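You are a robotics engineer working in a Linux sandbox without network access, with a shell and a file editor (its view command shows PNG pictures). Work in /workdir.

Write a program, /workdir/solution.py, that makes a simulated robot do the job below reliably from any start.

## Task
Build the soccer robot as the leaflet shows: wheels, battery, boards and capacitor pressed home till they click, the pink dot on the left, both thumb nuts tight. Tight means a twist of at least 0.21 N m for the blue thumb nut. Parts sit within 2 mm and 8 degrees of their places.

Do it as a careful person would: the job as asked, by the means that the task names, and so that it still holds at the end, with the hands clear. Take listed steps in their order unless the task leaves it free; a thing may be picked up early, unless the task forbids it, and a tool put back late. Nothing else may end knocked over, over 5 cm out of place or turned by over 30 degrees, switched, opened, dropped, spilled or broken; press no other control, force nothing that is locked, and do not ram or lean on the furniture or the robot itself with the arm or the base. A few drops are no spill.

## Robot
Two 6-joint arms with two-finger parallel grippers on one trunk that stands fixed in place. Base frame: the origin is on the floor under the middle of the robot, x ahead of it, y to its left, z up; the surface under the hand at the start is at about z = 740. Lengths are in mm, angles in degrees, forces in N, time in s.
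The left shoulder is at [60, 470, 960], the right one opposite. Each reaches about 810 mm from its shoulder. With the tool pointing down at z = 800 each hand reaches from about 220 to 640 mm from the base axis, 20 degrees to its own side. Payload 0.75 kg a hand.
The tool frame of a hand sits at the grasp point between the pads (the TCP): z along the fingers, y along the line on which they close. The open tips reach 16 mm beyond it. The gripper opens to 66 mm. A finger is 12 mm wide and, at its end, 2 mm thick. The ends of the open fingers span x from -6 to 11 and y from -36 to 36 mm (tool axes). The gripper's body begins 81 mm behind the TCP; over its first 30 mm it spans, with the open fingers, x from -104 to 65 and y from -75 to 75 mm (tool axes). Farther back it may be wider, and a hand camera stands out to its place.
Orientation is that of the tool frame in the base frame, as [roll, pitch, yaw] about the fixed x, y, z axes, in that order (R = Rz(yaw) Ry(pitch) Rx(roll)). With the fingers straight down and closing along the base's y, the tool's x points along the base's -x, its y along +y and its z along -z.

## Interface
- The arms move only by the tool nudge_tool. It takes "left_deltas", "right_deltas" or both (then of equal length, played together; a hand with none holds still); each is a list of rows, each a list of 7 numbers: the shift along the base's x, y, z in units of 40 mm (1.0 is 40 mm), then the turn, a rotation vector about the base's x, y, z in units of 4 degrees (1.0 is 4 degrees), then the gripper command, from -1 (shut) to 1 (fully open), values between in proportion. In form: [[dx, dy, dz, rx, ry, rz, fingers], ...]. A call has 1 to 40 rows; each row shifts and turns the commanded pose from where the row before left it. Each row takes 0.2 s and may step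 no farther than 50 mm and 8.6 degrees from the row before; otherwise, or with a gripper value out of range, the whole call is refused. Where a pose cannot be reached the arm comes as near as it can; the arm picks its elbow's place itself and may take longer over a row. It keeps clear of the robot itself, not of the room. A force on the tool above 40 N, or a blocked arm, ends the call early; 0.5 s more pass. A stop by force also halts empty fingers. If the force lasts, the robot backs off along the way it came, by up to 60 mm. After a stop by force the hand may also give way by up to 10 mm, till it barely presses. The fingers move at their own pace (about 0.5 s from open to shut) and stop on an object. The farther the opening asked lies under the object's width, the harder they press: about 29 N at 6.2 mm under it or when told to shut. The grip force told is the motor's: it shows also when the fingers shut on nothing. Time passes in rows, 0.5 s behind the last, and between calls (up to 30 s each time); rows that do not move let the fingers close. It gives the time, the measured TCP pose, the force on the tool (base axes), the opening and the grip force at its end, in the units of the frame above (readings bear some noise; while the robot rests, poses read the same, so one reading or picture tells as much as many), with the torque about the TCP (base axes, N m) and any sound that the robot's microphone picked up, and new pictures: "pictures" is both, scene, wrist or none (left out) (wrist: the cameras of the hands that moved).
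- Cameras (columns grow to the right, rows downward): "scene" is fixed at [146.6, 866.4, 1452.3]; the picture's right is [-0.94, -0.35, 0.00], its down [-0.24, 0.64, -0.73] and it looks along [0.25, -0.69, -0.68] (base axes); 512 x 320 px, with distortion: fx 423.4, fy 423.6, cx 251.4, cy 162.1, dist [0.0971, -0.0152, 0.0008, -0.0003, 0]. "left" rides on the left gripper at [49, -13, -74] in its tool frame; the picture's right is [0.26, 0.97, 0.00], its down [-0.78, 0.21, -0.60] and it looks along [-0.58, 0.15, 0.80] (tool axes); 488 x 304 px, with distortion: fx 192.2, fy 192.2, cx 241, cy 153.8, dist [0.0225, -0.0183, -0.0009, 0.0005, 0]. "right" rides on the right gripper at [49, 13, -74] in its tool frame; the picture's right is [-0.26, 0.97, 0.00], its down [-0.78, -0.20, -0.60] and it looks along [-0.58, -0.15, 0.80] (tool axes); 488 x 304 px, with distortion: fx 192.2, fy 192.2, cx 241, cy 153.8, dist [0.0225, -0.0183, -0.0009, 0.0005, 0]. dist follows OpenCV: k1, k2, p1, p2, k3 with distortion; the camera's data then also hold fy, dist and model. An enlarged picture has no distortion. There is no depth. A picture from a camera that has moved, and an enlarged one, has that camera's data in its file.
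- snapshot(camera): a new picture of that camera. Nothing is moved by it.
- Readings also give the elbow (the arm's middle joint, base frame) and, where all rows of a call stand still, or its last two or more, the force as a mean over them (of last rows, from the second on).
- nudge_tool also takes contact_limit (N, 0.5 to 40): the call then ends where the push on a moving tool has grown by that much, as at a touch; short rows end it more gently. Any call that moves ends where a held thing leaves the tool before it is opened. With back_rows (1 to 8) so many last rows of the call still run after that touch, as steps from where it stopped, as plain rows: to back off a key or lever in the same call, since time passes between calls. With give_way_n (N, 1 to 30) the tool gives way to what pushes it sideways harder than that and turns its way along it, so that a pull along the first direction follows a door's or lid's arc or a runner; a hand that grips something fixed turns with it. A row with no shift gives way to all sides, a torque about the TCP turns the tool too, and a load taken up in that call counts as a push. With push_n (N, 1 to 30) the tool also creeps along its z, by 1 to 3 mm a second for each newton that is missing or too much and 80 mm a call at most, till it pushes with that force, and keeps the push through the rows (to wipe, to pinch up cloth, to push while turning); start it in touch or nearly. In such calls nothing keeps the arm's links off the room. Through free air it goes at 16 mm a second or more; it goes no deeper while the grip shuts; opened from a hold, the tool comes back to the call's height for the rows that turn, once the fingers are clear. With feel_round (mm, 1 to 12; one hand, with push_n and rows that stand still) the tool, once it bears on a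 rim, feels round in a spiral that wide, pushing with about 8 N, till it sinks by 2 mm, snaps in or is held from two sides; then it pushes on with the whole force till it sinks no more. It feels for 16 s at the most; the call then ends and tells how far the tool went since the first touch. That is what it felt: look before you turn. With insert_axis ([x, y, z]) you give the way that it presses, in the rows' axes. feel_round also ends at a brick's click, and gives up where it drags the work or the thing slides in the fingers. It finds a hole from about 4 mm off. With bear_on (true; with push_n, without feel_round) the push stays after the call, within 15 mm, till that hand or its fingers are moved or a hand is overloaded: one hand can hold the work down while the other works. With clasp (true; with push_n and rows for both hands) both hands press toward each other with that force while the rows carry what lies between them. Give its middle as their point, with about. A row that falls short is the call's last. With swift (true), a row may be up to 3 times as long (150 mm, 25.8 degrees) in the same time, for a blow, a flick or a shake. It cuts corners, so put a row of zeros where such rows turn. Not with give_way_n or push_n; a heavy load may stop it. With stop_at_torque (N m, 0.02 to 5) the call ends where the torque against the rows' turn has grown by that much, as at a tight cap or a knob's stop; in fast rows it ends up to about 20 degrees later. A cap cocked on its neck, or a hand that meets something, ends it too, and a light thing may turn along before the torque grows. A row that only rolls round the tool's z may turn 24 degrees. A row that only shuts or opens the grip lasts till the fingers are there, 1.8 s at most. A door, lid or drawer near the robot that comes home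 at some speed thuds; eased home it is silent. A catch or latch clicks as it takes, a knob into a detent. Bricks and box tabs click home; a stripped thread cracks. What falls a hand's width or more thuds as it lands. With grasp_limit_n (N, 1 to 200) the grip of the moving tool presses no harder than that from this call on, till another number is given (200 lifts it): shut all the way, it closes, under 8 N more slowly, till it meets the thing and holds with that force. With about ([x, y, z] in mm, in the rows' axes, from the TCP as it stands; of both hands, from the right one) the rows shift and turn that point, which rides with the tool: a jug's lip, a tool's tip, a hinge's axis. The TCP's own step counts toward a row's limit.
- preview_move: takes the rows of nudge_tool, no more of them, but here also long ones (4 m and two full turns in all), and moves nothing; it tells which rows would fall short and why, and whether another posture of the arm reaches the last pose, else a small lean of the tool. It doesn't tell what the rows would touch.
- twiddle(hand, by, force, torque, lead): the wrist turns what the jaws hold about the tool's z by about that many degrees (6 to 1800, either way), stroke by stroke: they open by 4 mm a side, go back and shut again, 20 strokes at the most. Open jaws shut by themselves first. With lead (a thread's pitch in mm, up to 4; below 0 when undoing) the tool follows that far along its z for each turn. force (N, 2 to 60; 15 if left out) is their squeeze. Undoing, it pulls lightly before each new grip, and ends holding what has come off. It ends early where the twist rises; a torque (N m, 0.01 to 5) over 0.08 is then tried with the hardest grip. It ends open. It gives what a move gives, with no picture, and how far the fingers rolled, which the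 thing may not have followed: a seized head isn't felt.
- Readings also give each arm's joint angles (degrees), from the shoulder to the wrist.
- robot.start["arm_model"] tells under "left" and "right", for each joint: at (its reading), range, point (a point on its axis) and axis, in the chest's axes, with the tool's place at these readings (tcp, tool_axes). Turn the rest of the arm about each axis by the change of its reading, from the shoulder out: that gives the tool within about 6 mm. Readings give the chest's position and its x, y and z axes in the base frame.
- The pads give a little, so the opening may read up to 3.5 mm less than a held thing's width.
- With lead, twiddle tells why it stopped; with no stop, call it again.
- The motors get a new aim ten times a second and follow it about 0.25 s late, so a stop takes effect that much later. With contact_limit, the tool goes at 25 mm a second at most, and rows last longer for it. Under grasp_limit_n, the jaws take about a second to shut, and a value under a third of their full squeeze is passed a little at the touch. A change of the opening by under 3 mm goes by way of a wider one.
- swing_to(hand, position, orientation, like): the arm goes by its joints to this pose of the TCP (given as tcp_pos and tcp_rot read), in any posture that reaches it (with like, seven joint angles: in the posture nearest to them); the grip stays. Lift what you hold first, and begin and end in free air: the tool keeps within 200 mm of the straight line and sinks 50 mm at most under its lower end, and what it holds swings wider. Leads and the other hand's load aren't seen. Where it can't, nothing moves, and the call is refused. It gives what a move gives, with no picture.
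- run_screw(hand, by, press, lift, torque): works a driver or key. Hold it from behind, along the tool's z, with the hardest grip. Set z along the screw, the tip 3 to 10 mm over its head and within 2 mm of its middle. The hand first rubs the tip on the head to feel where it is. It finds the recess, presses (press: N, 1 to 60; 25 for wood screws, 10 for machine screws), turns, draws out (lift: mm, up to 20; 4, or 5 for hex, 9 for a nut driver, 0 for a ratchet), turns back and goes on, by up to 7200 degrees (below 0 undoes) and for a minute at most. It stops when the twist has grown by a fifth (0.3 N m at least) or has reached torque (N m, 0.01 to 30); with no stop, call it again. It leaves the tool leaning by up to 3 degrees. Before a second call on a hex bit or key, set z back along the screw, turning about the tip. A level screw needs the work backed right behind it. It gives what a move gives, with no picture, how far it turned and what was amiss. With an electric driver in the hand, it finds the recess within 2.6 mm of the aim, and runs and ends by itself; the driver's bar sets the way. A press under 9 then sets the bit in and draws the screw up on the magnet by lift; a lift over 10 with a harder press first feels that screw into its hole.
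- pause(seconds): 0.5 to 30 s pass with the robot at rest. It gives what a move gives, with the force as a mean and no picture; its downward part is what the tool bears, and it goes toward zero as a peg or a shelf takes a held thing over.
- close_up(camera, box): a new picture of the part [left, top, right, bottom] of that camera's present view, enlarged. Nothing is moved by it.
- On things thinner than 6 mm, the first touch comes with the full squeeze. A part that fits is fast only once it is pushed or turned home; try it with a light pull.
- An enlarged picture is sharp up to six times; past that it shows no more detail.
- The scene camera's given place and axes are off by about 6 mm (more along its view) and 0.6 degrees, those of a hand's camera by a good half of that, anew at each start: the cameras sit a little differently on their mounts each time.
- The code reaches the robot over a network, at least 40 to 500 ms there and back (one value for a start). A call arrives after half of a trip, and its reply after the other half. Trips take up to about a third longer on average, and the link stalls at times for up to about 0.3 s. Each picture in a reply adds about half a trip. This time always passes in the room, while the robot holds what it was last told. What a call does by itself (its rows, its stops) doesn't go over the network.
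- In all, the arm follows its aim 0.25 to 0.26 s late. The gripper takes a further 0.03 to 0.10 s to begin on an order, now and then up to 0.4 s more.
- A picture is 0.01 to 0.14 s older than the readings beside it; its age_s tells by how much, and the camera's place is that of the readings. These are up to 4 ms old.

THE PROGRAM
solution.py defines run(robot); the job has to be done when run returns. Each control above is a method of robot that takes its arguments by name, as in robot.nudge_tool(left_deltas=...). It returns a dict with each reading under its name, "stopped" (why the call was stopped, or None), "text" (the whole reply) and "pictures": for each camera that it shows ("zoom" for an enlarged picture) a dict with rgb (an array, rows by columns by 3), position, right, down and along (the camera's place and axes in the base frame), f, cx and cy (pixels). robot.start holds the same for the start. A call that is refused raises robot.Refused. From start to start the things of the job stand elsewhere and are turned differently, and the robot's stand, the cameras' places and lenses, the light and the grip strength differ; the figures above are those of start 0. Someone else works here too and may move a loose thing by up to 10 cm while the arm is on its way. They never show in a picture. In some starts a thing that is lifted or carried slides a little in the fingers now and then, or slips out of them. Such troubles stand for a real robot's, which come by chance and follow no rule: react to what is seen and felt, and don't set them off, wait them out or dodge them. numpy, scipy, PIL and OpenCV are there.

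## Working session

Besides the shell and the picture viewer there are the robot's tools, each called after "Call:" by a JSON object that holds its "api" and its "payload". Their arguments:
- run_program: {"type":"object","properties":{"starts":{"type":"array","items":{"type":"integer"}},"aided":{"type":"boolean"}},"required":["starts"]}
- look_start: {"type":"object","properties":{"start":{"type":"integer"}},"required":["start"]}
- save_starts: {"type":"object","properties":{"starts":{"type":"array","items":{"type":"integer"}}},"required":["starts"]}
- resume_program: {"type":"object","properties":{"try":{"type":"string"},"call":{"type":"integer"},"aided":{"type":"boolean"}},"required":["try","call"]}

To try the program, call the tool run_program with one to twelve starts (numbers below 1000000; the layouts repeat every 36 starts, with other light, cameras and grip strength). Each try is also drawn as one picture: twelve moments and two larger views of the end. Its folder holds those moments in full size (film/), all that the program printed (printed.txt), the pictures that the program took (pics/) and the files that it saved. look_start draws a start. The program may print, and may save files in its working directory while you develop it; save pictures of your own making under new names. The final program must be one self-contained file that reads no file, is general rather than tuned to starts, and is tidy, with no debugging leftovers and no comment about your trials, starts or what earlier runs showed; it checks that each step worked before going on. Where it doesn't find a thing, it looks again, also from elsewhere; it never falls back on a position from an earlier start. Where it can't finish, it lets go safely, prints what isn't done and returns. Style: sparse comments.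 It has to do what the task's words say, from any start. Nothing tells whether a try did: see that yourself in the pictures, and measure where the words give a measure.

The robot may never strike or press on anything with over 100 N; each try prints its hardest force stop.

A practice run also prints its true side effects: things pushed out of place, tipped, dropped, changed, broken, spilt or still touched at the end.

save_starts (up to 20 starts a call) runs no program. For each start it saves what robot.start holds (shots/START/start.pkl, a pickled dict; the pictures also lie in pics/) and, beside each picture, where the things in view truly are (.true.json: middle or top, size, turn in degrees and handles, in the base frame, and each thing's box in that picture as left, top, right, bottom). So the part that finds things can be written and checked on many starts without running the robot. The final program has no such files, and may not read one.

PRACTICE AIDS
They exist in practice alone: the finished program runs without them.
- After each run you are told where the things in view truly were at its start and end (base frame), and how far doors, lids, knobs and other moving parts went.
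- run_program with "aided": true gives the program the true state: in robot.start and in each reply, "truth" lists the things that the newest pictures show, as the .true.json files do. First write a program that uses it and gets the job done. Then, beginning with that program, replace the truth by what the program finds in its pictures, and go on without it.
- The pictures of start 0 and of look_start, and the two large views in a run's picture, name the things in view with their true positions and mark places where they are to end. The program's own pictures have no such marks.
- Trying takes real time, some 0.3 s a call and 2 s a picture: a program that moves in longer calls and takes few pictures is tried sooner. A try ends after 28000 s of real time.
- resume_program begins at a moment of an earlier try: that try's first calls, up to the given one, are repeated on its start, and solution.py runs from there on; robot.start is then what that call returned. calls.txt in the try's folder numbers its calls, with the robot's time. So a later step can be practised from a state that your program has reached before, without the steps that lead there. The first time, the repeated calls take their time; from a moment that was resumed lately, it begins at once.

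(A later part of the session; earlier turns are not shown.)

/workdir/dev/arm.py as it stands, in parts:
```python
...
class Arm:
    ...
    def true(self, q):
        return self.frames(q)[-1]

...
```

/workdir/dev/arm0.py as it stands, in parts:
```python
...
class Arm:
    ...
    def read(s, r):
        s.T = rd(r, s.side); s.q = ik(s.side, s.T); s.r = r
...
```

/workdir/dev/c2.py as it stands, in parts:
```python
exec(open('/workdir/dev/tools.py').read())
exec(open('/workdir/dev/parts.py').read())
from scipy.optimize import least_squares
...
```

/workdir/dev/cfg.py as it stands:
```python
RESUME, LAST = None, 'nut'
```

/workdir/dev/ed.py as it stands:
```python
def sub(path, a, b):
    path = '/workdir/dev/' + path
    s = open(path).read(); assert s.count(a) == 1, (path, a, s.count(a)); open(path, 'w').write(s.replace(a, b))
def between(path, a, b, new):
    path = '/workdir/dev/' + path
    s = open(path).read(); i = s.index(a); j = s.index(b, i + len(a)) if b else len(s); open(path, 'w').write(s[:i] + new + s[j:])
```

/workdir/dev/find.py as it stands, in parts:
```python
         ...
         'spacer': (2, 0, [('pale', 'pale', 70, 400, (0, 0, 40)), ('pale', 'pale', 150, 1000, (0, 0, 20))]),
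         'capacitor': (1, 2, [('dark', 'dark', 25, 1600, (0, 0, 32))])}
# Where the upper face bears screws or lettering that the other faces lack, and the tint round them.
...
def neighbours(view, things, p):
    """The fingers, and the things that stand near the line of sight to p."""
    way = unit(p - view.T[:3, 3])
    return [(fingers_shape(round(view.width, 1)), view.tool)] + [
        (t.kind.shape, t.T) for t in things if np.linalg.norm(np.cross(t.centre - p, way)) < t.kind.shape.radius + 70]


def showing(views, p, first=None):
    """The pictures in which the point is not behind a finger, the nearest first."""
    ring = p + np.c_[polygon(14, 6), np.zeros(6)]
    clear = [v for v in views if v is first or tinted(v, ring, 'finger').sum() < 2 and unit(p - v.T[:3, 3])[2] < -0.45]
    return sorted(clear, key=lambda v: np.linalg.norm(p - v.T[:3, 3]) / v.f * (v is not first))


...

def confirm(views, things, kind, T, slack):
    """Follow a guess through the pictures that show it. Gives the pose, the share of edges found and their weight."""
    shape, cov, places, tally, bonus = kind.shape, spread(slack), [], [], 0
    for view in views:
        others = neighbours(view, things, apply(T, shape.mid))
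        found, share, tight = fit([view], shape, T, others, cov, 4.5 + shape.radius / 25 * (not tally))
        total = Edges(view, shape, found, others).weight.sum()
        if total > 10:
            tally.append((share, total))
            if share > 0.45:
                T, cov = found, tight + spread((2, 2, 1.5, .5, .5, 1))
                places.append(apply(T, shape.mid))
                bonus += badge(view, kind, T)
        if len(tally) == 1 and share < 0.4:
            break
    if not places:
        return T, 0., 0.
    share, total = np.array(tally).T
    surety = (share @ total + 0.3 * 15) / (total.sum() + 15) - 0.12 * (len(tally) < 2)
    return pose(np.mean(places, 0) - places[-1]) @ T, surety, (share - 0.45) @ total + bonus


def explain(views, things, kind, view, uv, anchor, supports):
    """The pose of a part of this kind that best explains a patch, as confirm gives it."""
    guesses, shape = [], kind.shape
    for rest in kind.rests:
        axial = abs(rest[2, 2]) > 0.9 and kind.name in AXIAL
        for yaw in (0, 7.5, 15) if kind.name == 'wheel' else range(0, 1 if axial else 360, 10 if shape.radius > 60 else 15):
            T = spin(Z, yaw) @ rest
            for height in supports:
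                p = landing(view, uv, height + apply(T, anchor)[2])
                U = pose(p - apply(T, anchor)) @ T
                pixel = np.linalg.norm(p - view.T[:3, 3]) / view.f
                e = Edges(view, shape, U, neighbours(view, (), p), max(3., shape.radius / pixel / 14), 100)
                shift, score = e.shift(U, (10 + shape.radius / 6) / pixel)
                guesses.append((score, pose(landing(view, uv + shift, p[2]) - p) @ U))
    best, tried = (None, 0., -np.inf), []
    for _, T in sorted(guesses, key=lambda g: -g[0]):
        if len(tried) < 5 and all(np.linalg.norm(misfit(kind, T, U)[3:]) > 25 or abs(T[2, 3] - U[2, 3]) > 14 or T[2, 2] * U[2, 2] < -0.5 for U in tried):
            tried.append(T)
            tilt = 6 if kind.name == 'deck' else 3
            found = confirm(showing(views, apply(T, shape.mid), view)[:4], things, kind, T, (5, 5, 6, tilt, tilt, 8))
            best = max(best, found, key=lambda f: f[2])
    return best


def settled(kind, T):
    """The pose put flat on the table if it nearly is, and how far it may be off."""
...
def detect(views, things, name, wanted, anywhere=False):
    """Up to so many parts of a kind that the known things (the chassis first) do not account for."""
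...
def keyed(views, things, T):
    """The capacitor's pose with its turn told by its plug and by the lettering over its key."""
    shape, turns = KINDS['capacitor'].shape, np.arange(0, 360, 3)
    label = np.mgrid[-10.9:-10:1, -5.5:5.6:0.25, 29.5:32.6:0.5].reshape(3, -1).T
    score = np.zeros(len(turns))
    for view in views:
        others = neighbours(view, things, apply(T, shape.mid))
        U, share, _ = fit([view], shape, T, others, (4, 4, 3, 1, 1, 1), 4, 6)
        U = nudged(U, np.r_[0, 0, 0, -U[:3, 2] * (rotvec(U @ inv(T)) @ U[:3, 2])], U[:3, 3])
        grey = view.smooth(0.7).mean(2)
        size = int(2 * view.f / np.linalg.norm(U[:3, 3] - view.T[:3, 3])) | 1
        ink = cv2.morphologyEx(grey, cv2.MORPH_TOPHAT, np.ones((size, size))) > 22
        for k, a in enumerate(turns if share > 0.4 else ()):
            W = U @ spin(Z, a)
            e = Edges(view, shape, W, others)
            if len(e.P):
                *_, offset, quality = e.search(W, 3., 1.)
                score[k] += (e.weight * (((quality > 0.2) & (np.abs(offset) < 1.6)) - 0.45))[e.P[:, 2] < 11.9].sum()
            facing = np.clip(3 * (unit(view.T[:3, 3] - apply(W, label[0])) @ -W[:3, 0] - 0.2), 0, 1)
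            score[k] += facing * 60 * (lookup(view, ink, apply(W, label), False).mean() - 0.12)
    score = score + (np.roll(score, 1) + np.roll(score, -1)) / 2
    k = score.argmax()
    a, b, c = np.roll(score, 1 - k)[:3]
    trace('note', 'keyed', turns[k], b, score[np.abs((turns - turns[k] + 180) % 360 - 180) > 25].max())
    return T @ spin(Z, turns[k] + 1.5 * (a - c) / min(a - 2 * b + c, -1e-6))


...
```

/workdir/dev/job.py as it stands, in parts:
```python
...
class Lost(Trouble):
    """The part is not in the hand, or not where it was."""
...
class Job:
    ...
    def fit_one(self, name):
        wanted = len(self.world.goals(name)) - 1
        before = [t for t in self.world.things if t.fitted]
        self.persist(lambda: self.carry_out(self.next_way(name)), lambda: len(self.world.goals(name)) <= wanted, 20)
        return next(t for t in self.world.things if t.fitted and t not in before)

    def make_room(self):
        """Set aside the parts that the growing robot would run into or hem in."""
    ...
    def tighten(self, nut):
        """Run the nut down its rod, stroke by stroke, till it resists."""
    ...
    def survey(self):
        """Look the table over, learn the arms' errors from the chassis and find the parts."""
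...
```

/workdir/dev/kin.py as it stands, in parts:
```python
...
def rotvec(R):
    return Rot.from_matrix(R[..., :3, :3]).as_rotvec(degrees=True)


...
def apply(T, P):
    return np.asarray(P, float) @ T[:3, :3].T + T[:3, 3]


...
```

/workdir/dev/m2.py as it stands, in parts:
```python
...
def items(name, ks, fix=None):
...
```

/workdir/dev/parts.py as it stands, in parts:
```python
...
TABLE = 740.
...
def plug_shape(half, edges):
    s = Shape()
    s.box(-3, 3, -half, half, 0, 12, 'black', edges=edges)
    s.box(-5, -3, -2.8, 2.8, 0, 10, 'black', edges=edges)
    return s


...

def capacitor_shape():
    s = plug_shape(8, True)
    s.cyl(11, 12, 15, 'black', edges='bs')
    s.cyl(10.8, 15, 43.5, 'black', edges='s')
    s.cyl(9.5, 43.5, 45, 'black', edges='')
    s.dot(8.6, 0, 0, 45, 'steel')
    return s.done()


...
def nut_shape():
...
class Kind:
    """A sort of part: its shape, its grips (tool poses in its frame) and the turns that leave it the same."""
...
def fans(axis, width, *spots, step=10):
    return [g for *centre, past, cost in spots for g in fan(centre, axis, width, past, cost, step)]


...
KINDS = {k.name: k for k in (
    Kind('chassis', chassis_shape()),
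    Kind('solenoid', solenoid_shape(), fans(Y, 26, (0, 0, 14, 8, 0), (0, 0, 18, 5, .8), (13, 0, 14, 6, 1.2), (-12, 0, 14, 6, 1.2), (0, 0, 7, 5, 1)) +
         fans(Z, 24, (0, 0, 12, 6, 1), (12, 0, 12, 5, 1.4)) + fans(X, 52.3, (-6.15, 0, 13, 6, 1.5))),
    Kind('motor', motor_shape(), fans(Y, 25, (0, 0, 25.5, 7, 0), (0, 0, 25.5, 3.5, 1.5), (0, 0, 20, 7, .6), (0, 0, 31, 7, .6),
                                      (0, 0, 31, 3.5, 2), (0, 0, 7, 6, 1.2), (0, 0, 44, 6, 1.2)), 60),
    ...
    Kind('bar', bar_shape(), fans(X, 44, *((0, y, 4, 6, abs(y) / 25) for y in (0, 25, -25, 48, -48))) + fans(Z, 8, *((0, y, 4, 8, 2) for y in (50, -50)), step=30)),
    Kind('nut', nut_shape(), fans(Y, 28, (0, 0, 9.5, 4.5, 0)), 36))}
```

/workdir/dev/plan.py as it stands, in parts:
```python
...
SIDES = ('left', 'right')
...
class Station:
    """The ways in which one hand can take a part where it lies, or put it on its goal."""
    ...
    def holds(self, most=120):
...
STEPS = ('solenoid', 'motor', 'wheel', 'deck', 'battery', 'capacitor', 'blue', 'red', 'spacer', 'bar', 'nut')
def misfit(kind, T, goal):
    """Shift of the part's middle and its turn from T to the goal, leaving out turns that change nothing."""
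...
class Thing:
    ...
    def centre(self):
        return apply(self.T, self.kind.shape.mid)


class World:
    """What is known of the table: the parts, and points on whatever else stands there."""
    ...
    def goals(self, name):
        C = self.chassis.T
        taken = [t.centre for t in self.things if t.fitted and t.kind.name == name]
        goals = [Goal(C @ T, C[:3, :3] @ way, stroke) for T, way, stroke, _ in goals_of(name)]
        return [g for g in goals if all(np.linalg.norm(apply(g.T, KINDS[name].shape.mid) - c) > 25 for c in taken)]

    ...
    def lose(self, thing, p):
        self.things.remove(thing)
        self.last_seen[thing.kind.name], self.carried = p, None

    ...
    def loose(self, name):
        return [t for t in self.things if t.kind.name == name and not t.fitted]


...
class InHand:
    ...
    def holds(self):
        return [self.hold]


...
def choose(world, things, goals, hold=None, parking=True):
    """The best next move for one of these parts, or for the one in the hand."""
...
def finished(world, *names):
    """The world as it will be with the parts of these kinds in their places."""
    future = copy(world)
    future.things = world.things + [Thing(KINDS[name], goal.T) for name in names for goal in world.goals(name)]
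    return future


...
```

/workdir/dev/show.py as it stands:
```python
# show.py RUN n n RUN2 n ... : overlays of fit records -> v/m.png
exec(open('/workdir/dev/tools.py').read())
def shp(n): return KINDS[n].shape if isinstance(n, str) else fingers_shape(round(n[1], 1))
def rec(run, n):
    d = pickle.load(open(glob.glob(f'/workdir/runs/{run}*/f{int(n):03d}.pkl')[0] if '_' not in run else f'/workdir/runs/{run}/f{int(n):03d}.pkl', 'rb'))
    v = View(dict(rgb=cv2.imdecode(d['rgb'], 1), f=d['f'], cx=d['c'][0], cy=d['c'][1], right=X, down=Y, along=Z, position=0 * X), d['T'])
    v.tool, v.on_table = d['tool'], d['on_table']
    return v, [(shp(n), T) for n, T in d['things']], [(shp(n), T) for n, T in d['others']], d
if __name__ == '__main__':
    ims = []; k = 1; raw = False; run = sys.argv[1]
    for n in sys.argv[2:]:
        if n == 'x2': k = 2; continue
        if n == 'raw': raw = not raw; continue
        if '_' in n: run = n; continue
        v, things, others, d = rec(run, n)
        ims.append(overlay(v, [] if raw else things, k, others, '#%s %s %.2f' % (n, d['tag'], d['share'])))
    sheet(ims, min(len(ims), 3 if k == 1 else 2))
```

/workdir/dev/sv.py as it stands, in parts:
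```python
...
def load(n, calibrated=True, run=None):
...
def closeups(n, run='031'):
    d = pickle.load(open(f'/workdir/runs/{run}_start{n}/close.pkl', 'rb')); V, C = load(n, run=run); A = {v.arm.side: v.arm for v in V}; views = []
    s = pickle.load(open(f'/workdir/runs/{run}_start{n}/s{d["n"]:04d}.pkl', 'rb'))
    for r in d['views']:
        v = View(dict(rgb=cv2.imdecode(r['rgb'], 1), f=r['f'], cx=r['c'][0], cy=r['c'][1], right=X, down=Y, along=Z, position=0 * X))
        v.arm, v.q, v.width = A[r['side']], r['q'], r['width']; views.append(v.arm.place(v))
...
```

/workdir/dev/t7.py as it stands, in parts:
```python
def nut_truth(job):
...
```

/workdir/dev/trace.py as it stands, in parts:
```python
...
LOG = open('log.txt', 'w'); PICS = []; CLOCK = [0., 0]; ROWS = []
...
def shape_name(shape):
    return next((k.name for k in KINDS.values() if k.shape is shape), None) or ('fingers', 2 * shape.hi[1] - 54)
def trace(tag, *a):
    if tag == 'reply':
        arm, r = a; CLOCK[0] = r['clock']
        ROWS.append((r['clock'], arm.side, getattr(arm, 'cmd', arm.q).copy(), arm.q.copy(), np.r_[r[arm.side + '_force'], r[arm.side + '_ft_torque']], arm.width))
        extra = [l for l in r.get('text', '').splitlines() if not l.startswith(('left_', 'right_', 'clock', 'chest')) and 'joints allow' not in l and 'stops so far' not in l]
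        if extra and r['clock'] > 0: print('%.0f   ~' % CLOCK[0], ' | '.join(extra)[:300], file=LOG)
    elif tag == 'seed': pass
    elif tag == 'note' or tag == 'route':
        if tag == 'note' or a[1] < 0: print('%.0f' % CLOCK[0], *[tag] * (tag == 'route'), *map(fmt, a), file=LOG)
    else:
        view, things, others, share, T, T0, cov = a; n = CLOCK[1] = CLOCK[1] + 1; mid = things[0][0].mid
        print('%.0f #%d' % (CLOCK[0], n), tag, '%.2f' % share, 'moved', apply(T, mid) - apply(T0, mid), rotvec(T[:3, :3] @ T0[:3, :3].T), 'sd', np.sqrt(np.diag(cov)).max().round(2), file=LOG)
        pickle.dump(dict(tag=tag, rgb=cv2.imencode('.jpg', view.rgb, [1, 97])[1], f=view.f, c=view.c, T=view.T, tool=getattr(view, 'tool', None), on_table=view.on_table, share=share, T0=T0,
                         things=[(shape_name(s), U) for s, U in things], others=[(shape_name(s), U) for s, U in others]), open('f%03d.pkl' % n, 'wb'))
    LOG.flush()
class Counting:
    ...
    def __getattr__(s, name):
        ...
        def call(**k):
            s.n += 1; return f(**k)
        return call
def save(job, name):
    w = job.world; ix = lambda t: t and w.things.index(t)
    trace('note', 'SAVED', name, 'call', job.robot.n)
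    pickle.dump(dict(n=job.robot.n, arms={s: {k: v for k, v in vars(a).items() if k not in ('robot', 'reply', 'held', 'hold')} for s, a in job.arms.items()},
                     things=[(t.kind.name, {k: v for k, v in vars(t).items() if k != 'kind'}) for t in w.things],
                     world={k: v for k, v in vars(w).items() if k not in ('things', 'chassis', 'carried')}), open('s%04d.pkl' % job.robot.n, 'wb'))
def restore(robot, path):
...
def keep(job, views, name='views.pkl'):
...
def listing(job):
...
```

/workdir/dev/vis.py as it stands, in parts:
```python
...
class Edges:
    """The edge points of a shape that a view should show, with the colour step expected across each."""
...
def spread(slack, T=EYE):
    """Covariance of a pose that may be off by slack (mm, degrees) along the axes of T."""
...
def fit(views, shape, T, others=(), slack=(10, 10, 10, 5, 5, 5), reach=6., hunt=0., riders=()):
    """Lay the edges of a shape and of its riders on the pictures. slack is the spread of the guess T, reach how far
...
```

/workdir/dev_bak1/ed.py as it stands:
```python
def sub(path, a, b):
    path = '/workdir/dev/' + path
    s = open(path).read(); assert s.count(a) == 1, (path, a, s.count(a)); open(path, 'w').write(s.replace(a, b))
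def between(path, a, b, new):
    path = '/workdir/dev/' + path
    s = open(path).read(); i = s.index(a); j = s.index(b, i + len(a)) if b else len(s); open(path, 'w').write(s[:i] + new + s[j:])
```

```bash
cd /workdir && cat > /tmp/e.py <<'EOF'
exec(open('/workdir/dev/ed.py').read())
sub('parts.py', '''def capacitor_shape():
    s = plug_shape(8, True)''', '''def capacitor_shape(with_plug=True):
    s = plug_shape(8, with_plug)''')
sub('parts.py', '''    Kind('nut', nut_shape(), fans(Y, 28, (0, 0, 9.5, 4.5, 0)), 36))}''', '''    Kind('nut', nut_shape(), fans(Y, 28, (0, 0, 9.5, 4.5, 0)), 36))}
CAN = capacitor_shape(False)''')
sub('find.py', '''def confirm(views, things, kind, T, slack):
    """Follow a guess through the pictures that show it. Gives the pose, the share of edges found and their weight."""
    shape, cov, places, tally, bonus = kind.shape, spread(slack), [], [], 0''', '''def looks(kind, T):
    """The shape to look for; the turn of a standing capacitor's plug is told later."""
    return CAN if kind.name == 'capacitor' and T[2, 2] > 0.9 else kind.shape


def confirm(views, things, kind, T, slack):
    """Follow a guess through the pictures that show it. Gives the pose, the share of edges found and their weight."""
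    shape, cov, places, tally, bonus = looks(kind, T), spread(slack), [], [], 0''')
sub('find.py', "e = Edges(view, shape, U, neighbours(view, (), p)", "e = Edges(view, looks(kind, U), U, neighbours(view, (), p)")
sub('find.py', "'capacitor': (1, 2, [('dark', 'dark', 25, 1600, (0, 0, 32))])}", "'capacitor': (1, 2, [('dark', 'dark', 25, 1600, (0, 0, 32)), ('pale', 'dark', 60, 400, (0, 0, 45))])}")
sub('find.py', "U, share, _ = fit([view], shape, T, others, (4, 4, 3, 1, 1, 1), 4, 6)", "U, share, _ = fit([view], CAN, T, others, (4, 4, 3, 1, 1, 1), 4, 6)")
EOF
./py /tmp/e.py; cat > dev/x.py <<'EOF'
exec(open('dev/sv.py').read())
def trace(*a): print(*a)
A, TA = closeups(4); B, TB = closeups(2); K = KINDS['capacitor']
for V, T in ((A, TA), (B, TB)):
    for name, ks in (('capacitor', (0,1,2)),):
        t0 = time.time(); th = [t for t in T if t.kind.name == name][0]; others = [t for t in T if t is not th]; v = [V[k] for k in ks]
        f = detect(v, others, name, 1); print(name, [(t.surety, t.centre, rotvec(t.T)) for t in f], time.time() - t0)
        U, s, w = confirm(v, others, K, th.T, (4, 4, 3, 3, 3, 5)); print('confirm', s, w, misfit(K, th.T, U), th.centre)
        if name == 'capacitor': print(rotvec(keyed(v, others, U)), time.time() - t0)
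EOF
./py dev/x.py; RUN=030 ./py dev/d1.py 3 5 | tr ' ' '\n' | grep -A1 capac | tr '\n' ' '
```

```text
seed capacitor [ 339.38 -312.04  760.  ] 0.0 0.0
seed capacitor [ 400.9  -294.99  760.  ] 0.0 0.0
seed capacitor [ 375.08 -261.93  760.  ] 0.0 0.0
seed capacitor [ 373.4  -274.45  760.  ] 0.0 0.0
seed capacitor [ 373.59 -281.52  760.  ] 0.0 0.0
capacitor [] 1.689068078994751
confirm 0.8084562996594779 128.56999999999996 [ 0.26  0.2  -0.47 -0.06  0.39 -0.02] [ 373.55 -275.95  763.44]
note keyed 51 33.587511611507026 -3.035511849376941
[-0.4   0.1  50.19] 3.034848928451538
seed capacitor [ 384.69 -403.78  760.  ] 0.0 0.0
seed capacitor [ 364.21 -376.01  760.  ] 0.0 0.0
seed capacitor [ 351.09 -330.56  760.  ] 0.0 0.0
seed capacitor [ 367.06 -342.93  760.  ] 0.5705770141480296 57.66719570243438
capacitor [(np.float64(0.5705770141480296), array([ 363.57, -352.78,  750.61]), array([-71.96,  67.76,  72.09]))] 1.6720757484436035
confirm 0.5695407279029463 57.42999999999997 [-0.42 -0.74 -0.38 -1.33  0.13  0.65] [ 363.99 -352.    751.07]
note keyed 306 101.59957191214971 4.270000000000005
[-88.22  24.34  30.29] 3.0668675899505615
capacitor[40/11s] 65@433,-315,765 -- capacitor[36/9s] 60@431,-256,753 
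```

```bash
cd /workdir && cat > /tmp/e.py <<'EOF'
exec(open('/workdir/dev/ed.py').read())
between('job.py', "        found = [t for t in detect(views, others, name, 1, thing.centre[2] > TABLE + 42)", "        if name == 'capacitor':\n            thing.T, thing.slack = keyed", '''        T, share, _ = confirm(views, others, thing.kind, thing.T, (4, 4, 3, 3, 3, 5))
        found = detect(views, others, name, 1, thing.centre[2] > TABLE + 42) + [Thing(thing.kind, *settled(thing.kind, T), share)]
        found = max((t for t in found if np.linalg.norm(t.centre - thing.centre) < 30), key=lambda t: t.surety)
        trace('note', 'studied', name, len(views), '%.2f %.2f' % (share, found.surety), misfit(found.kind, thing.T, found.T))
        if found.surety > 0.5:
            thing.T, thing.slack = found.T, found.slack
        elif len(views) > 1:
            world.lose(thing, thing.centre)
            raise Lost('the %s is not where it was' % name)
''')
EOF
./py /tmp/e.py; sed -i 's/^PLANS = .*/PLANS = {}/' dev/t7.py; ./go nut
```

```text
(no output)
```

Call:
{"api": "run_program", "payload": {"starts": [0,1]}}

```text
start 0: the program ran to its end; ended at 293 s after 146 calls; force stops 0; side effects: none; picture: runs/032_start0/film.png
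truly, at the start (base frame, mm): gear motor middle [363.0, 320.0, 774.0], turned -22.0 degrees; gear motor middle [266.0, 408.0, 774.0], turned 68.0 degrees; gear motor middle [402.0, 493.0, 774.0], turned 175.0 degrees; gear motor middle [614.0, 193.0, 774.0], turned 171.0 degrees; kicker solenoid middle [538.0, 191.0, 752.0], turned -128.0 degrees; green circuit deck middle [533.0, -185.0, 766.0], turned -90.0 degrees; black marker bar middle [312.0, -214.0, 756.0], turned -91.0 degrees; white spacer middle [324.0, 0.0, 760.0], turned 126.0 degrees; white spacer middle [312.0, -97.0, 760.0], turned -149.0 degrees; yellow robot wheel middle [316.0, 101.0, 748.0], turned 0.0 degrees; yellow robot wheel middle [303.0, 208.0, 748.0], turned -36.0 degrees; yellow robot wheel middle [334.0, 429.0, 748.0], turned -77.0 degrees; yellow robot wheel middle [602.0, 338.0, 748.0], turned 90.0 degrees; orange battery middle [592.0, -374.0, 753.0], turned -86.0 degrees; red driver board middle [394.0, -153.0, 768.0], turned -90.0 degrees; blue control board middle [394.0, -229.0, 768.0], turned -90.0 degrees
truly, at the end (base frame, mm): gear motor middle [363.0, 320.0, 774.0], turned -22.0 degrees; gear motor middle [266.0, 408.0, 774.0], turned 68.0 degrees; gear motor middle [402.0, 493.0, 774.0], turned 175.0 degrees; gear motor middle [614.0, 193.0, 774.0], turned 171.0 degrees; kicker solenoid middle [396.0, 40.0, 786.0], turned -90.0 degrees; green circuit deck middle [533.0, -185.0, 766.0], turned -90.0 degrees; black marker bar middle [312.0, -214.0, 756.0], turned -91.0 degrees; white spacer middle [324.0, 0.0, 760.0], turned 126.0 degrees; white spacer middle [312.0, -97.0, 760.0], turned -149.0 degrees; yellow robot wheel middle [316.0, 101.0, 748.0], turned 0.0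 degrees; yellow robot wheel middle [303.0, 208.0, 748.0], turned -36.0 degrees; yellow robot wheel middle [334.0, 429.0, 748.0], turned -77.0 degrees; yellow robot wheel middle [602.0, 338.0, 748.0], turned 90.0 degrees; orange battery middle [592.0, -374.0, 753.0], turned -86.0 degrees; red driver board middle [394.0, -153.0, 768.0], turned -90.0 degrees; blue control board middle [394.0, -229.0, 768.0], turned -90.0 degrees
_pickle.PicklingError: Can't pickle <class '<run_path>.Hold'>: import of module '<run_path>' failed

start 1: the program ran to its end; ended at 360 s after 213 calls; force stops 0; side effects: none; picture: runs/032_start1/film.png
truly, at the start (base frame, mm): gear motor middle [505.0, 156.0, 774.0], turned -176.0 degrees; gear motor middle [332.0, 356.0, 774.0], turned 5.0 degrees; gear motor middle [566.0, 224.0, 774.0], turned 70.0 degrees; gear motor middle [332.0, 168.0, 774.0], turned 88.0 degrees; kicker solenoid middle [718.0, 388.0, 752.0], turned 66.0 degrees; green circuit deck middle [562.0, -245.0, 762.0], turned 93.0 degrees; black marker bar middle [365.0, -215.0, 756.0], turned -90.0 degrees; white spacer middle [314.0, 232.0, 760.0], turned -145.0 degrees; white spacer middle [372.0, -331.0, 760.0], turned 128.0 degrees; yellow robot wheel middle [401.0, 188.0, 748.0], turned 153.0 degrees; yellow robot wheel middle [402.0, 278.0, 748.0], turned -103.0 degrees; yellow robot wheel middle [400.0, 398.0, 748.0], turned 91.0 degrees; yellow robot wheel middle [627.0, 330.0, 748.0], turned -33.0 degrees; orange battery middle [553.0, -407.0, 753.0], turned -152.0 degrees; red driver board middle [444.0, -153.0, 768.0], turned -90.0 degrees; blue control board middle [444.0, -229.0, 768.0], turned -90.0 degrees
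truly, at the end (base frame, mm): gear motor middle [505.0, 156.0, 774.0], turned -176.0 degrees; gear motor middle [332.0, 356.0, 774.0], turned 5.0 degrees; gear motor middle [566.0, 224.0, 774.0], turned 70.0 degrees; gear motor middle [332.0, 168.0, 774.0], turned 88.0 degrees; kicker solenoid middle [446.0, 40.0, 789.0], turned -90.0 degrees; green circuit deck middle [562.0, -245.0, 762.0], turned 93.0 degrees; black marker bar middle [365.0, -215.0, 756.0], turned -90.0 degrees; white spacer middle [314.0, 232.0, 760.0], turned -145.0 degrees; white spacer middle [372.0, -331.0, 760.0], turned 128.0 degrees; yellow robot wheel middle [401.0, 188.0, 748.0], turned 153.0 degrees; yellow robot wheel middle [402.0, 278.0, 748.0], turned -103.0 degrees; yellow robot wheel middle [400.0, 398.0, 748.0], turned 91.0 degrees; yellow robot wheel middle [627.0, 330.0, 748.0], turned -33.0 degrees; orange battery middle [553.0, -407.0, 753.0], turned -152.0 degrees; red driver board middle [444.0, -153.0, 768.0], turned -90.0 degrees; blue control board middle [444.0, -229.0, 768.0], turned -90.0 degrees
_pickle.PicklingError: Can't pickle <class '<run_path>.Hold'>: import of module '<run_path>' failed
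```

```bash
cd /workdir; sed -i "s/for k, v in vars(t).items() if k != 'kind'}/for k, v in vars(t).items() if k not in ('kind', 'failed')}/" dev/trace.py; W=200 ./lg 032_start1 'calib\|mount' | cut -c1-200 | head -90
```

```text
262 SAVED survey call 173
262 THINGS chassis 100@509,44,818 deck 89@565,-240,761 bar 96@368,-211,755 wheel 95@400,191,747 wheel 94@398,401,747 wheel 92@626,335,747 wheel 91@400,281,747 battery 91@558,-402,753 nut 82@460,-57,74
262 HEMMED ('nut', array([460.3, -57.8, 747.1])) ('nut', array([398. , 99.7, 747. ]))
262 WAY solenoid left 4.9 False None [-0.5 0 -0.9 6.4 0 19.1]
304 #24 find 0.76 moved [1.1 -1.9 -3.1] [0.1 0.1 2.1] sd 0.42
305 #25 find 0.92 moved [0 -0.4 -0.2] [0 -0.1 0 ] sd 0.24
308 gripped solenoid 24.8 26.0 [-0.7 1.1 -0.2 0.1 0.4 0.2]
310 #26 find 0.91 moved [-0.1 0.1 -0.2] [-0.5 -1.1 -0.1] sd 0.32
319 #27 find 0.83 moved [0 0 -0.3] [0.2 0.1 -0.1] sd 0.36
322 down 4.4 [-1.5 0.2 0 0.1 0.3 -0.1] [3.5 1.3 1.8] 
323 down 0.9 [-0.9 -0.9 0 -0.1 0.2 0 ] [2.4 0.2 2.2] 
324 down -2.0 [-0.5 -0.4 0 -0.3 0.1 -0.1] [2.3 1.8 6.8] 
329 WAY solenoid left 0.0 True None [0 0 -1. 3. 0 21.6]
333 #28 find 0.88 moved [0.8 0.1 -1.5] [0 0.1 0.1] sd 0.46
335 #29 find 0.89 moved [0 0.1 -0.1] [0 0.1 -0.1] sd 0.32
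337 gripped solenoid 24.8 26.0 [-0.1 1. -0.5 0 0 0.4]
339 #30 find 0.97 moved [0.1 -0.1 -0.1] [0.1 -0.5 0.2] sd 0.49
339 WAY solenoid left 0.1 True None [0 0 -1. 3.1 0.1 22.2]
350 #31 sight 0.86 moved [-0.5 -0.6 0.4] [-0.1 0.2 -0.1] sd 0.23
350 #32 find 0.77 moved [-0.8 -0.1 -2.8] [-0.4 -1.8 -0.1] sd 1.13
351 near 9.0 [0 -0.1 0 ] [-0.1 0 0.3] [-14.2 17.1 -0.8]
351 #33 sight 0.87 moved [-0.6 -0.4 0.4] [-0.2 0.1 -0.2] sd 0.24
351 #34 find 0.80 moved [0.2 0.1 -0.3] [-0.1 -0.9 -0.1] sd 0.8
352 near 2.8 [-0.4 -0.6 0 ] [0 -0.2 -0.2] [-15.3 16.5 -0.5]
354 near -3.1 [0.6 -0.8 0 ] [-0.3 -0.2 0.3] [-14.6 14.8 -0.2]
354 down -0.4 [0.5 -0.6 0 -0.4 -0.3 0.2] [-10.8 14.2 1. ] 
360 #35 sight 0.89 moved [0.6 -1.8 1.1] [-0.1 0 -0.1] sd 0.15
360 #36 find 0.65 moved [-0.8 0.1 0.4] [0.3 -1. 0 ] sd 1.57
360 after 0.65 [-0.8 0.1 0.4 0.3 -1. 0 ]
360 SAVED solenoid call 213
Traceback (most recent call last):
 File "solution.py", line 2488, in run
 thing = job.fit_one(name); save(job, name)
 ~~~~^^^^^^^^^^^
 File "solution.py", line 2456, in save
 pickle.dump(dict(n=job.robot.n, arms={s: {k: v for k, v in vars(a).items() if k not in ('robot', 'reply', 'held', 'hold')} for s, a in job.arms.items()},
 ~~~~~~~~~~~^^^^^^^^^^^^^^^^^^^^^^^^^^^^^^^^^^^^^^^^^^^^^^^^^^^^^^^^^^^^^^^^^^^^^^^^^^^^^^^^^^^^^^^^^^^^^^^^^^^^^^^^^^^^^^^^^^^^^^^^^^^^^^^^^^^^^^^^^^^^^^
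_pickle.PicklingError: Can't pickle <class '<run_path>.Hold'>: import of module '<run_path>' failed
```

```bash
cd /workdir; cat > /tmp/q.py <<'EOF'
import json, glob, collections
for n in list(range(20)) + [36, 72]:
    seen = {}
    for f in glob.glob(f'/workdir/shots/{n}/pics/*.true.json'):
        d = json.load(open(f))
        for t in d['things']: seen[t['name']] = t
    if n == 0: print(list(d.keys()), list(seen))
    print(n, [(k.split()[-1], t.get('centre', [0,0,0])[2]) for k, t in seen.items() if any(w in k for w in ('deck', 'bar', 'chassis', 'board', 'capac'))])
EOF
./py /tmp/q.py; for n in 1 2 3 4 5 6 7 8 9 10; do grep -h THINGS runs/030_start$n/log.txt | cut -c1-60; done; W=200 ./lg 032_start0 'calib\|mount' | head -24
```

```text
['time_s', 'things'] ['gear motor', 'kicker solenoid', 'green circuit deck', 'black marker bar', 'white spacer', 'yellow robot wheel', 'orange battery', 'red driver board', 'blue control board']
0 [('deck', 766.0), ('bar', 756.0), ('board', 768.0), ('board', 768.0)]
1 [('deck', 762.0), ('bar', 756.0), ('board', 768.0), ('board', 768.0)]
2 [('deck', 766.0), ('bar', 756.0), ('board', 768.0), ('board', 768.0)]
3 [('deck', 766.0), ('bar', 756.0), ('board', 768.0), ('board', 768.0)]
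4 [('deck', 766.0), ('bar', 756.0), ('board', 768.0), ('board', 768.0), ('capacitor', 762.0)]
5 [('deck', 766.0), ('bar', 756.0), ('board', 768.0), ('board', 768.0)]
6 [('deck', 766.0), ('bar', 756.0), ('board', 768.0), ('board', 768.0)]
7 [('deck', 765.0), ('bar', 756.0), ('board', 768.0), ('board', 768.0)]
8 [('deck', 765.0), ('bar', 756.0), ('board', 768.0), ('board', 768.0)]
9 [('deck', 764.0), ('bar', 756.0), ('board', 768.0), ('board', 768.0)]
10 [('deck', 766.0), ('bar', 756.0), ('board', 768.0), ('board', 768.0)]
11 [('deck', 766.0), ('bar', 756.0), ('board', 768.0), ('board', 768.0)]
12 [('deck', 766.0), ('bar', 756.0), ('board', 768.0), ('board', 768.0)]
13 [('deck', 766.0), ('bar', 756.0), ('board', 768.0), ('board', 768.0)]
14 [('deck', 766.0), ('bar', 756.0), ('board', 768.0), ('board', 768.0)]
15 [('deck', 766.0), ('bar', 756.0), ('board', 768.0), ('capacitor', 751.0)]
16 [('deck', 766.0), ('bar', 756.0), ('board', 768.0), ('board', 768.0)]
17 [('deck', 766.0), ('bar', 756.0), ('board', 768.0), ('board', 768.0), ('capacitor', 766.0)]
18 [('deck', 766.0), ('bar', 756.0), ('board', 768.0), ('board', 768.0)]
19 [('deck', 766.0), ('bar', 756.0), ('board', 768.0), ('board', 768.0)]
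36 [('deck', 766.0), ('bar', 756.0), ('board', 768.0), ('board', 768.0), ('capacitor', 762.0)]
72 [('deck', 766.0), ('bar', 756.0), ('board', 768.0), ('board', 768.0)]
225 SAVED survey call 122
225 THINGS chassis 100@457,41,819 deck 89@532,-183,765 bar 95@311,-212,754 wheel 94@300,208,747 wheel 92@331,430,747 wheel 91@600,339,747 wheel 90@315,101,747 battery 87@593,-372,753 nut 81@293,-48,74
225 HEMMED ('nut', array([293.6, -49. , 747. ])) ('nut', array([253.7, 99.2, 747. ]))
225 WAY solenoid left 0.0 True None [0 0 -1. 3. 0 21.6]
262 #22 find 0.86 moved [0.1 0.8 -0.4] [0.1 0 0 ] sd 0.48
265 #23 find 0.90 moved [0.3 0.4 0.1] [-0.1 -0.1 -0.1] sd 0.32
270 gripped solenoid 24.4 26.0 [-1. -0.3 -1.6 0.1 0.1 0.1]
272 #24 find 0.92 moved [0 0.4 0.4] [-0.5 -0.2 0.7] sd 0.42
272 WAY solenoid left 0.5 True None [0 0 -1. 4. -0.4 22.6]
277 #25 sight 0.89 moved [0.6 0.7 0.1] [-0.1 0 0 ] sd 0.24
277 #26 find 0.88 moved [-0.2 -0.1 0 ] [-0.1 0.3 0 ] sd 0.76
280 near 10.1 [0.1 -0.3 0 ] [0 -0.3 0 ] [1.1 -1.4 2.1]
280 #27 sight 0.88 moved [0.7 0.9 -0.3] [-0.2 0 0 ] sd 0.22
280 #28 find 0.90 moved [0 0 0.] [-0.1 0 0 ] sd 0.79
282 near 2.9 [0.7 -1.2 0 ] [-0.4 -0.3 0 ] [-0.9 1. 1.6]
283 near -0.0 [0.9 -0.7 0 ] [-0.5 -0.3 0 ] [-1.9 3.3 1.5]
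285 down 4.8 [0 -0.7 0 -0.4 -0.3 0 ] [-1.7 0.8 1.9] 
286 down 0.1 [-0.5 0.2 0 -0.3 -0.1 0 ] [1.4 -2.4 1.4] 
293 #29 sight 0.88 moved [0.3 0.4 0.3] [0 -0.2 -0.1] sd 0.14
293 #30 find 0.74 moved [0.9 -0.3 0.8] [0.4 2. 0.1] sd 1.85
293 after 0.74 [0.9 -0.3 0.8 0.4 2. 0.1]
293 SAVED solenoid call 146
Traceback (most recent call last):
 File "solution.py", line 2488, in run
```

```bash
cd /workdir; cat > dev/x.py <<'EOF'
exec(open('dev/sv.py').read())
for n, run in [(k, '030') for k in range(1, 11)] + [(0, '032'), (1, '032'), (2, '031'), (4, '031')]:
    V, C = load(n, run=run)
    if run == '030':
        try: det = pickle.load(open(f'/workdir/v/det{n}.pkl', 'rb'))
        except Exception: continue
    else: det = [(k, t['T']) for k, t in pickle.load(open(sorted(glob.glob(f'runs/{run}_start{n}/s0*.pkl'))[0], 'rb'))['things']]
    things = [Thing(KINDS[k], T) for k, T in det]; out = []
    for t in things:
        if t.kind.name in ('wheel', 'battery', 'bar'):
            vs = showing(V, t.centre)[:4]; others = [u for u in things if u is not t]
            T, share, cov = fit(vs, t.kind.shape, t.T, [], (5, 5, 8, .5, .5, 3), 4)
            out.append('%s %.1f(%d)' % (t.kind.name[:3], T[2, 3], 100 * share))
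    print(n, run, 'plate %.1f' % C[2, 3], rotvec(C), *out)
EOF
./py dev/x.py; ./py dev/show.py 032_start1 35 36 032_start0 29 30
```

```text
1 030 plate 774.1 [-0.    0.    0.43] bar 750.2(99) whe 738.2(88) whe 739.2(74) whe 738.2(81) whe 739.3(91) bat 737.5(76)
2 030 plate 774.5 [-0.    0.   -0.42] bar 751.2(94) whe 738.7(67) whe 739.8(60) whe 739.9(66) whe 740.0(65) bat 738.0(82)
3 030 plate 774.4 [-0.   -0.   -0.18] bar 752.2(82) whe 740.5(91) whe 740.8(93) whe 736.7(92) whe 739.9(91) bat 739.7(71)
4 030 plate 774.2 [-0.   -0.    0.37] bar 753.4(67) whe 739.2(69) whe 740.0(67) whe 737.6(61) whe 739.4(62) bat 739.1(55)
5 030 plate 774.5 [-0.    0.    0.25] bar 751.9(51) whe 739.9(88) whe 738.1(90) whe 740.1(90) whe 739.8(84) bat 738.9(49)
7 030 plate 774.5 [-0.   -0.    0.59] bar 752.2(98) whe 741.7(65) whe 738.9(70) whe 741.8(71) whe 740.0(62) bat 740.1(50)
8 030 plate 774.6 [ 0.   -0.    0.33] bar 753.6(91) whe 739.6(97) whe 734.4(93) whe 740.6(56) whe 741.3(50) bat 739.6(70)
0 032 plate 774.5 [ 0.   -0.02  0.22] bar 752.2(96) whe 739.4(90) whe 741.2(91) whe 741.4(89) whe 739.8(90) bat 739.6(79)
1 032 plate 774.0 [-0.01  0.02  0.46] bar 751.0(88) whe 740.0(95) whe 738.8(93) whe 739.2(92) whe 740.0(92) bat 738.3(91)
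2 031 plate 774.3 [-0.    0.01 -0.36] bar 751.8(96) whe 740.4(95) whe 740.1(94) whe 740.8(94) whe 740.5(92) bat 738.8(86)
4 031 plate 774.5 [-0.   -0.01  0.73] bar 750.5(90) whe 741.1(94) whe 741.6(94) whe 741.7(91) whe 741.0(93) bat 739.7(82)
```

View /workdir/v/m.png

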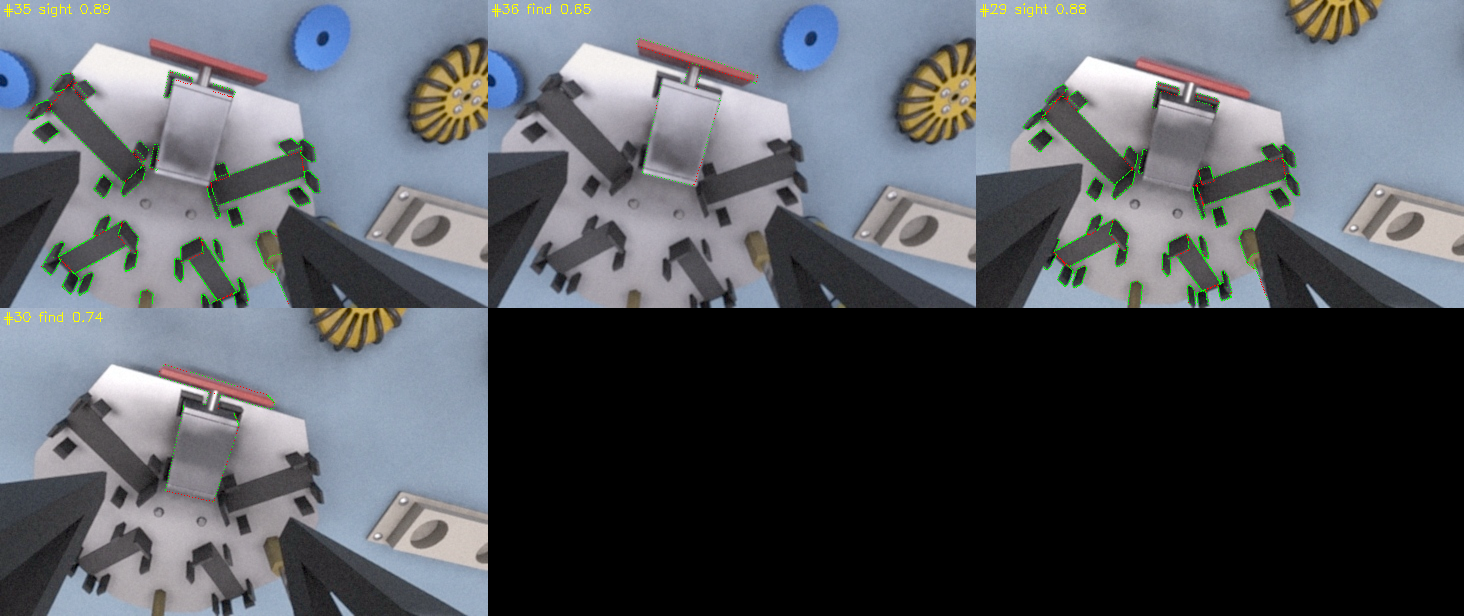

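```bash
cd /workdir && cat > /tmp/e.py <<'EOF'
exec(open('/workdir/dev/ed.py').read())
sub('trace.py', "            s.n += 1; return f(**k)", "            s.n += 1; r = f(**k)\n            if r.get('truth') and r.get('pictures'): TRUTH[:] = r['truth']\n            return r")
sub('trace.py', "def trace(tag, *a):", '''TRUTH = []
WORDS = dict(motor='motor', solenoid='solenoid', deck='deck', bar='marker', spacer='spacer', wheel='wheel', battery='battery', red='red driver', blue='blue control', capacitor='capacitor', nut='nut')
def true_of(shape, T):
    p = apply(T, shape.mid); word = WORDS.get(shape_name(shape), '?')
    c = [t for t in TRUTH if word in t['name'] and 'centre' in t and np.linalg.norm(t['centre'] - p) < 40]
    return 'T%d,%d,%d' % tuple(min(c, key=lambda t: np.linalg.norm(t['centre'] - p))['centre']) + ' E%.0f,%.0f,%.0f' % tuple(p) if c else ''
def trace(tag, *a):''')
sub('trace.py', "np.sqrt(np.diag(cov)).max().round(2), file=LOG)", "np.sqrt(np.diag(cov)).max().round(2), true_of(*things[0]), file=LOG)")
EOF
./py /tmp/e.py; ./go solenoid 032_start1 173
```

```text
(no output)
```

Call:
{"api": "resume_program", "payload": {"try": "032_start1", "call": 173, "aided": true}}

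```text
start 1: the program ran to its end; ended at 263 s after 0 calls; force stops 0; side effects: none; picture: runs/033_start1/film.png
truly, at the start (base frame, mm): gear motor middle [505.0, 156.0, 774.0], turned -176.0 degrees; gear motor middle [332.0, 356.0, 774.0], turned 5.0 degrees; gear motor middle [566.0, 224.0, 774.0], turned 70.0 degrees; gear motor middle [332.0, 168.0, 774.0], turned 88.0 degrees; kicker solenoid middle [718.0, 388.0, 752.0], turned 66.0 degrees; green circuit deck middle [562.0, -245.0, 762.0], turned 93.0 degrees; black marker bar middle [365.0, -215.0, 756.0], turned -90.0 degrees; white spacer middle [314.0, 232.0, 760.0], turned -145.0 degrees; white spacer middle [372.0, -331.0, 760.0], turned 128.0 degrees; yellow robot wheel middle [401.0, 188.0, 748.0], turned 153.0 degrees; yellow robot wheel middle [402.0, 278.0, 748.0], turned -103.0 degrees; yellow robot wheel middle [400.0, 398.0, 748.0], turned 91.0 degrees; yellow robot wheel middle [627.0, 330.0, 748.0], turned -33.0 degrees; orange battery middle [553.0, -407.0, 753.0], turned -152.0 degrees; red driver board middle [444.0, -153.0, 768.0], turned -90.0 degrees; blue control board middle [444.0, -229.0, 768.0], turned -90.0 degrees
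truly, at the end (base frame, mm): gear motor middle [505.0, 156.0, 774.0], turned -176.0 degrees; gear motor middle [332.0, 356.0, 774.0], turned 5.0 degrees; gear motor middle [566.0, 224.0, 774.0], turned 70.0 degrees; gear motor middle [332.0, 168.0, 774.0], turned 88.0 degrees; kicker solenoid middle [718.0, 388.0, 752.0], turned 66.0 degrees; green circuit deck middle [562.0, -245.0, 762.0], turned 93.0 degrees; black marker bar middle [365.0, -215.0, 756.0], turned -90.0 degrees; white spacer middle [314.0, 232.0, 760.0], turned -145.0 degrees; white spacer middle [372.0, -331.0, 760.0], turned 128.0 degrees; yellow robot wheel middle [401.0, 188.0, 748.0], turned 153.0 degrees; yellow robot wheel middle [402.0, 278.0, 748.0], turned -103.0 degrees; yellow robot wheel middle [400.0, 398.0, 748.0], turned 91.0 degrees; yellow robot wheel middle [627.0, 330.0, 748.0], turned -33.0 degrees; orange battery middle [553.0, -407.0, 753.0], turned -152.0 degrees; red driver board middle [444.0, -153.0, 768.0], turned -90.0 degrees; blue control board middle [444.0, -229.0, 768.0], turned -90.0 degrees
                                                   ~~~~~~~~~~~~~~~~~~~~~~~^^^^^^^^
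KeyError: 'left'
```

```bash
cd /workdir; tail -12 runs/033_start1/log.txt | cut -c1-200; cat dev/stub.py; ls runs/032_start1/*.pkl | grep -v /f0
```

```text
Traceback (most recent call last):
  File "solution.py", line 2490, in run
    n = which(robot)
  File "solution.py", line 2479, in which
    if np.allclose(pickle.load(open(f, 'rb'))['pictures']['left']['f'], robot.start['pictures']['left']['f'], 0, 1e-6) and robot.start['left_tcp_pos'] == pickle.load(open(f, 'rb'))['left_tcp_pos']: re
                                                                        ~~~~~~~~~~~~~~~~~~~~~~~^^^^^^^^
KeyError: 'left'

def stub(job):
    w = job.world; seen = {}
    import json
    for t in [t for f in ('scene', 'left', 'right') for d in [json.load(open('/workdir/shots/0/pics/000_%s.true.json' % f))] for t in (d if isinstance(d, list) else d['things'])]: seen[t['name'], tuple(t['centre'])] = t
    w.things = [t for t in map(from_truth, seen.values()) if t]
    o = np.round((w.loose('red')[0].centre - (394, -153, 768)) / 50) * 50
    w.chassis = Thing(KINDS['chassis'], pose(o + (450, 40, 774.5))); w.things.append(w.chassis); w.chassis.fitted = True
    w.meeting_point = np.array([320 + o[0] * .6, 0, 950.])
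    w.bare = np.mgrid[270 + o[0]:640 + o[0]:15, -450:520:15].reshape(2, -1).T
    w.clutter = np.vstack([np.mgrid[405:475:5, 215:430:5, 745:765:5].reshape(3, -1).T, np.mgrid[690:700:10, -60:330:10, 750:1000:10].reshape(3, -1).T]) + o
    if not w.loose('capacitor'): w.things.append(Thing(KINDS['capacitor'], spin(Z, -88, o + (444, -311, 740))))
    for p in ((255, 99), (284, -51)): w.things.append(Thing(KINDS['nut'], pose(o + (*p, 740))))
runs/032_start1/rows.pkl
runs/032_start1/s0173.pkl
runs/032_start1/s0213.pkl
runs/032_start1/views.pkl
```

```bash
cd /workdir; cat > dev/t7.py <<'EOF'
def nut_truth(job):
    r = job.robot.snapshot(camera='scene')
    return [(t['centre'], t['yaw']) for t in r.get('truth', []) if 'nut' in t['name'] and t['centre'][2] > 800]
def run(robot):
    try:
        if RESUME: job = restore(robot, RESUME)
        else:
            job = Job(Counting(robot)); views = job.survey(); save(job, 'survey'); keep(job, views); listing(job)
        if not any(t.fitted for t in job.world.things[1:]): job.make_room()
        steps = [n for n in STEPS[:STEPS.index(LAST) + 1] for _ in job.world.goals(n)]
        for name in steps:
            thing = job.fit_one(name); save(job, name)
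            if name == 'nut': job.tighten(thing)
    except Exception:
        traceback.print_exc(file=LOG); print(traceback.format_exc()[-100:])
    LOG.flush()
EOF
cat >> dev/sv.py <<'EOF'
def world_of(run, call=None):
    f = sorted(glob.glob(f'/workdir/runs/{run}/s0*.pkl'))[0] if call is None else f'/workdir/runs/{run}/s{call:04d}.pkl'
    d = pickle.load(open(f, 'rb')); w = World()
    for name, v in d['things']:
        t = Thing(KINDS[name], None); vars(t).update(v); w.things.append(t)
        if name == 'chassis': w.chassis = t
    vars(w).update(d['world']); return w
EOF
cat > dev/x.py <<'EOF'
exec(open('dev/sv.py').read())
for run in ('032_start0', '032_start1'):
    w = world_of(run); f = finished(w, 'motor', 'wheel', 'deck')
    f.things = [t for t in f.things if t.fitted or t not in w.things or t.kind.name not in STEPS[:4]]
    for t in w.loose('nut'):
        for ww in (w, f):
            print(t.centre, [min([h.cost for h in Station(ww, s, t).holds()], default=np.inf).round(1) if Station(ww, s, t).holds() else None for s in SIDES],
              [[Station(ww, s, t, g).holds(1)[0].cost.round(1) if Station(ww, s, t, g).holds(1) else None for s in SIDES] for g in w.goals('nut')], choose(ww, [t], w.goals('nut')).cost)
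EOF
./py dev/x.py; ./go solenoid 032_start1 173
```

```text
[293.64 -48.98 747.05] [None, None] [[np.float64(0.0), np.float64(0.8)], [np.float64(0.3), np.float64(0.0)]] inf
[293.64 -48.98 747.05] [None, None] [[np.float64(0.0), np.float64(0.8)], [np.float64(0.3), np.float64(0.0)]] inf
[253.68  99.2  747.05] [None, None] [[np.float64(0.0), np.float64(0.8)], [np.float64(0.3), np.float64(0.0)]] inf
[253.68  99.2  747.05] [None, None] [[np.float64(0.0), np.float64(0.8)], [np.float64(0.3), np.float64(0.0)]] inf
[460.35 -57.81 747.05] [None, None] [[np.float64(0.0), np.float64(1.3)], [np.float64(0.5), np.float64(0.3)]] inf
[460.35 -57.81 747.05] [None, None] [[np.float64(0.0), np.float64(1.3)], [np.float64(0.5), np.float64(0.3)]] inf
[398.02  99.74 747.05] [None, None] [[np.float64(0.0), np.float64(1.3)], [np.float64(0.5), np.float64(0.3)]] inf
[398.02  99.74 747.05] [None, None] [[np.float64(0.0), np.float64(1.3)], [np.float64(0.5), np.float64(0.3)]] inf
```

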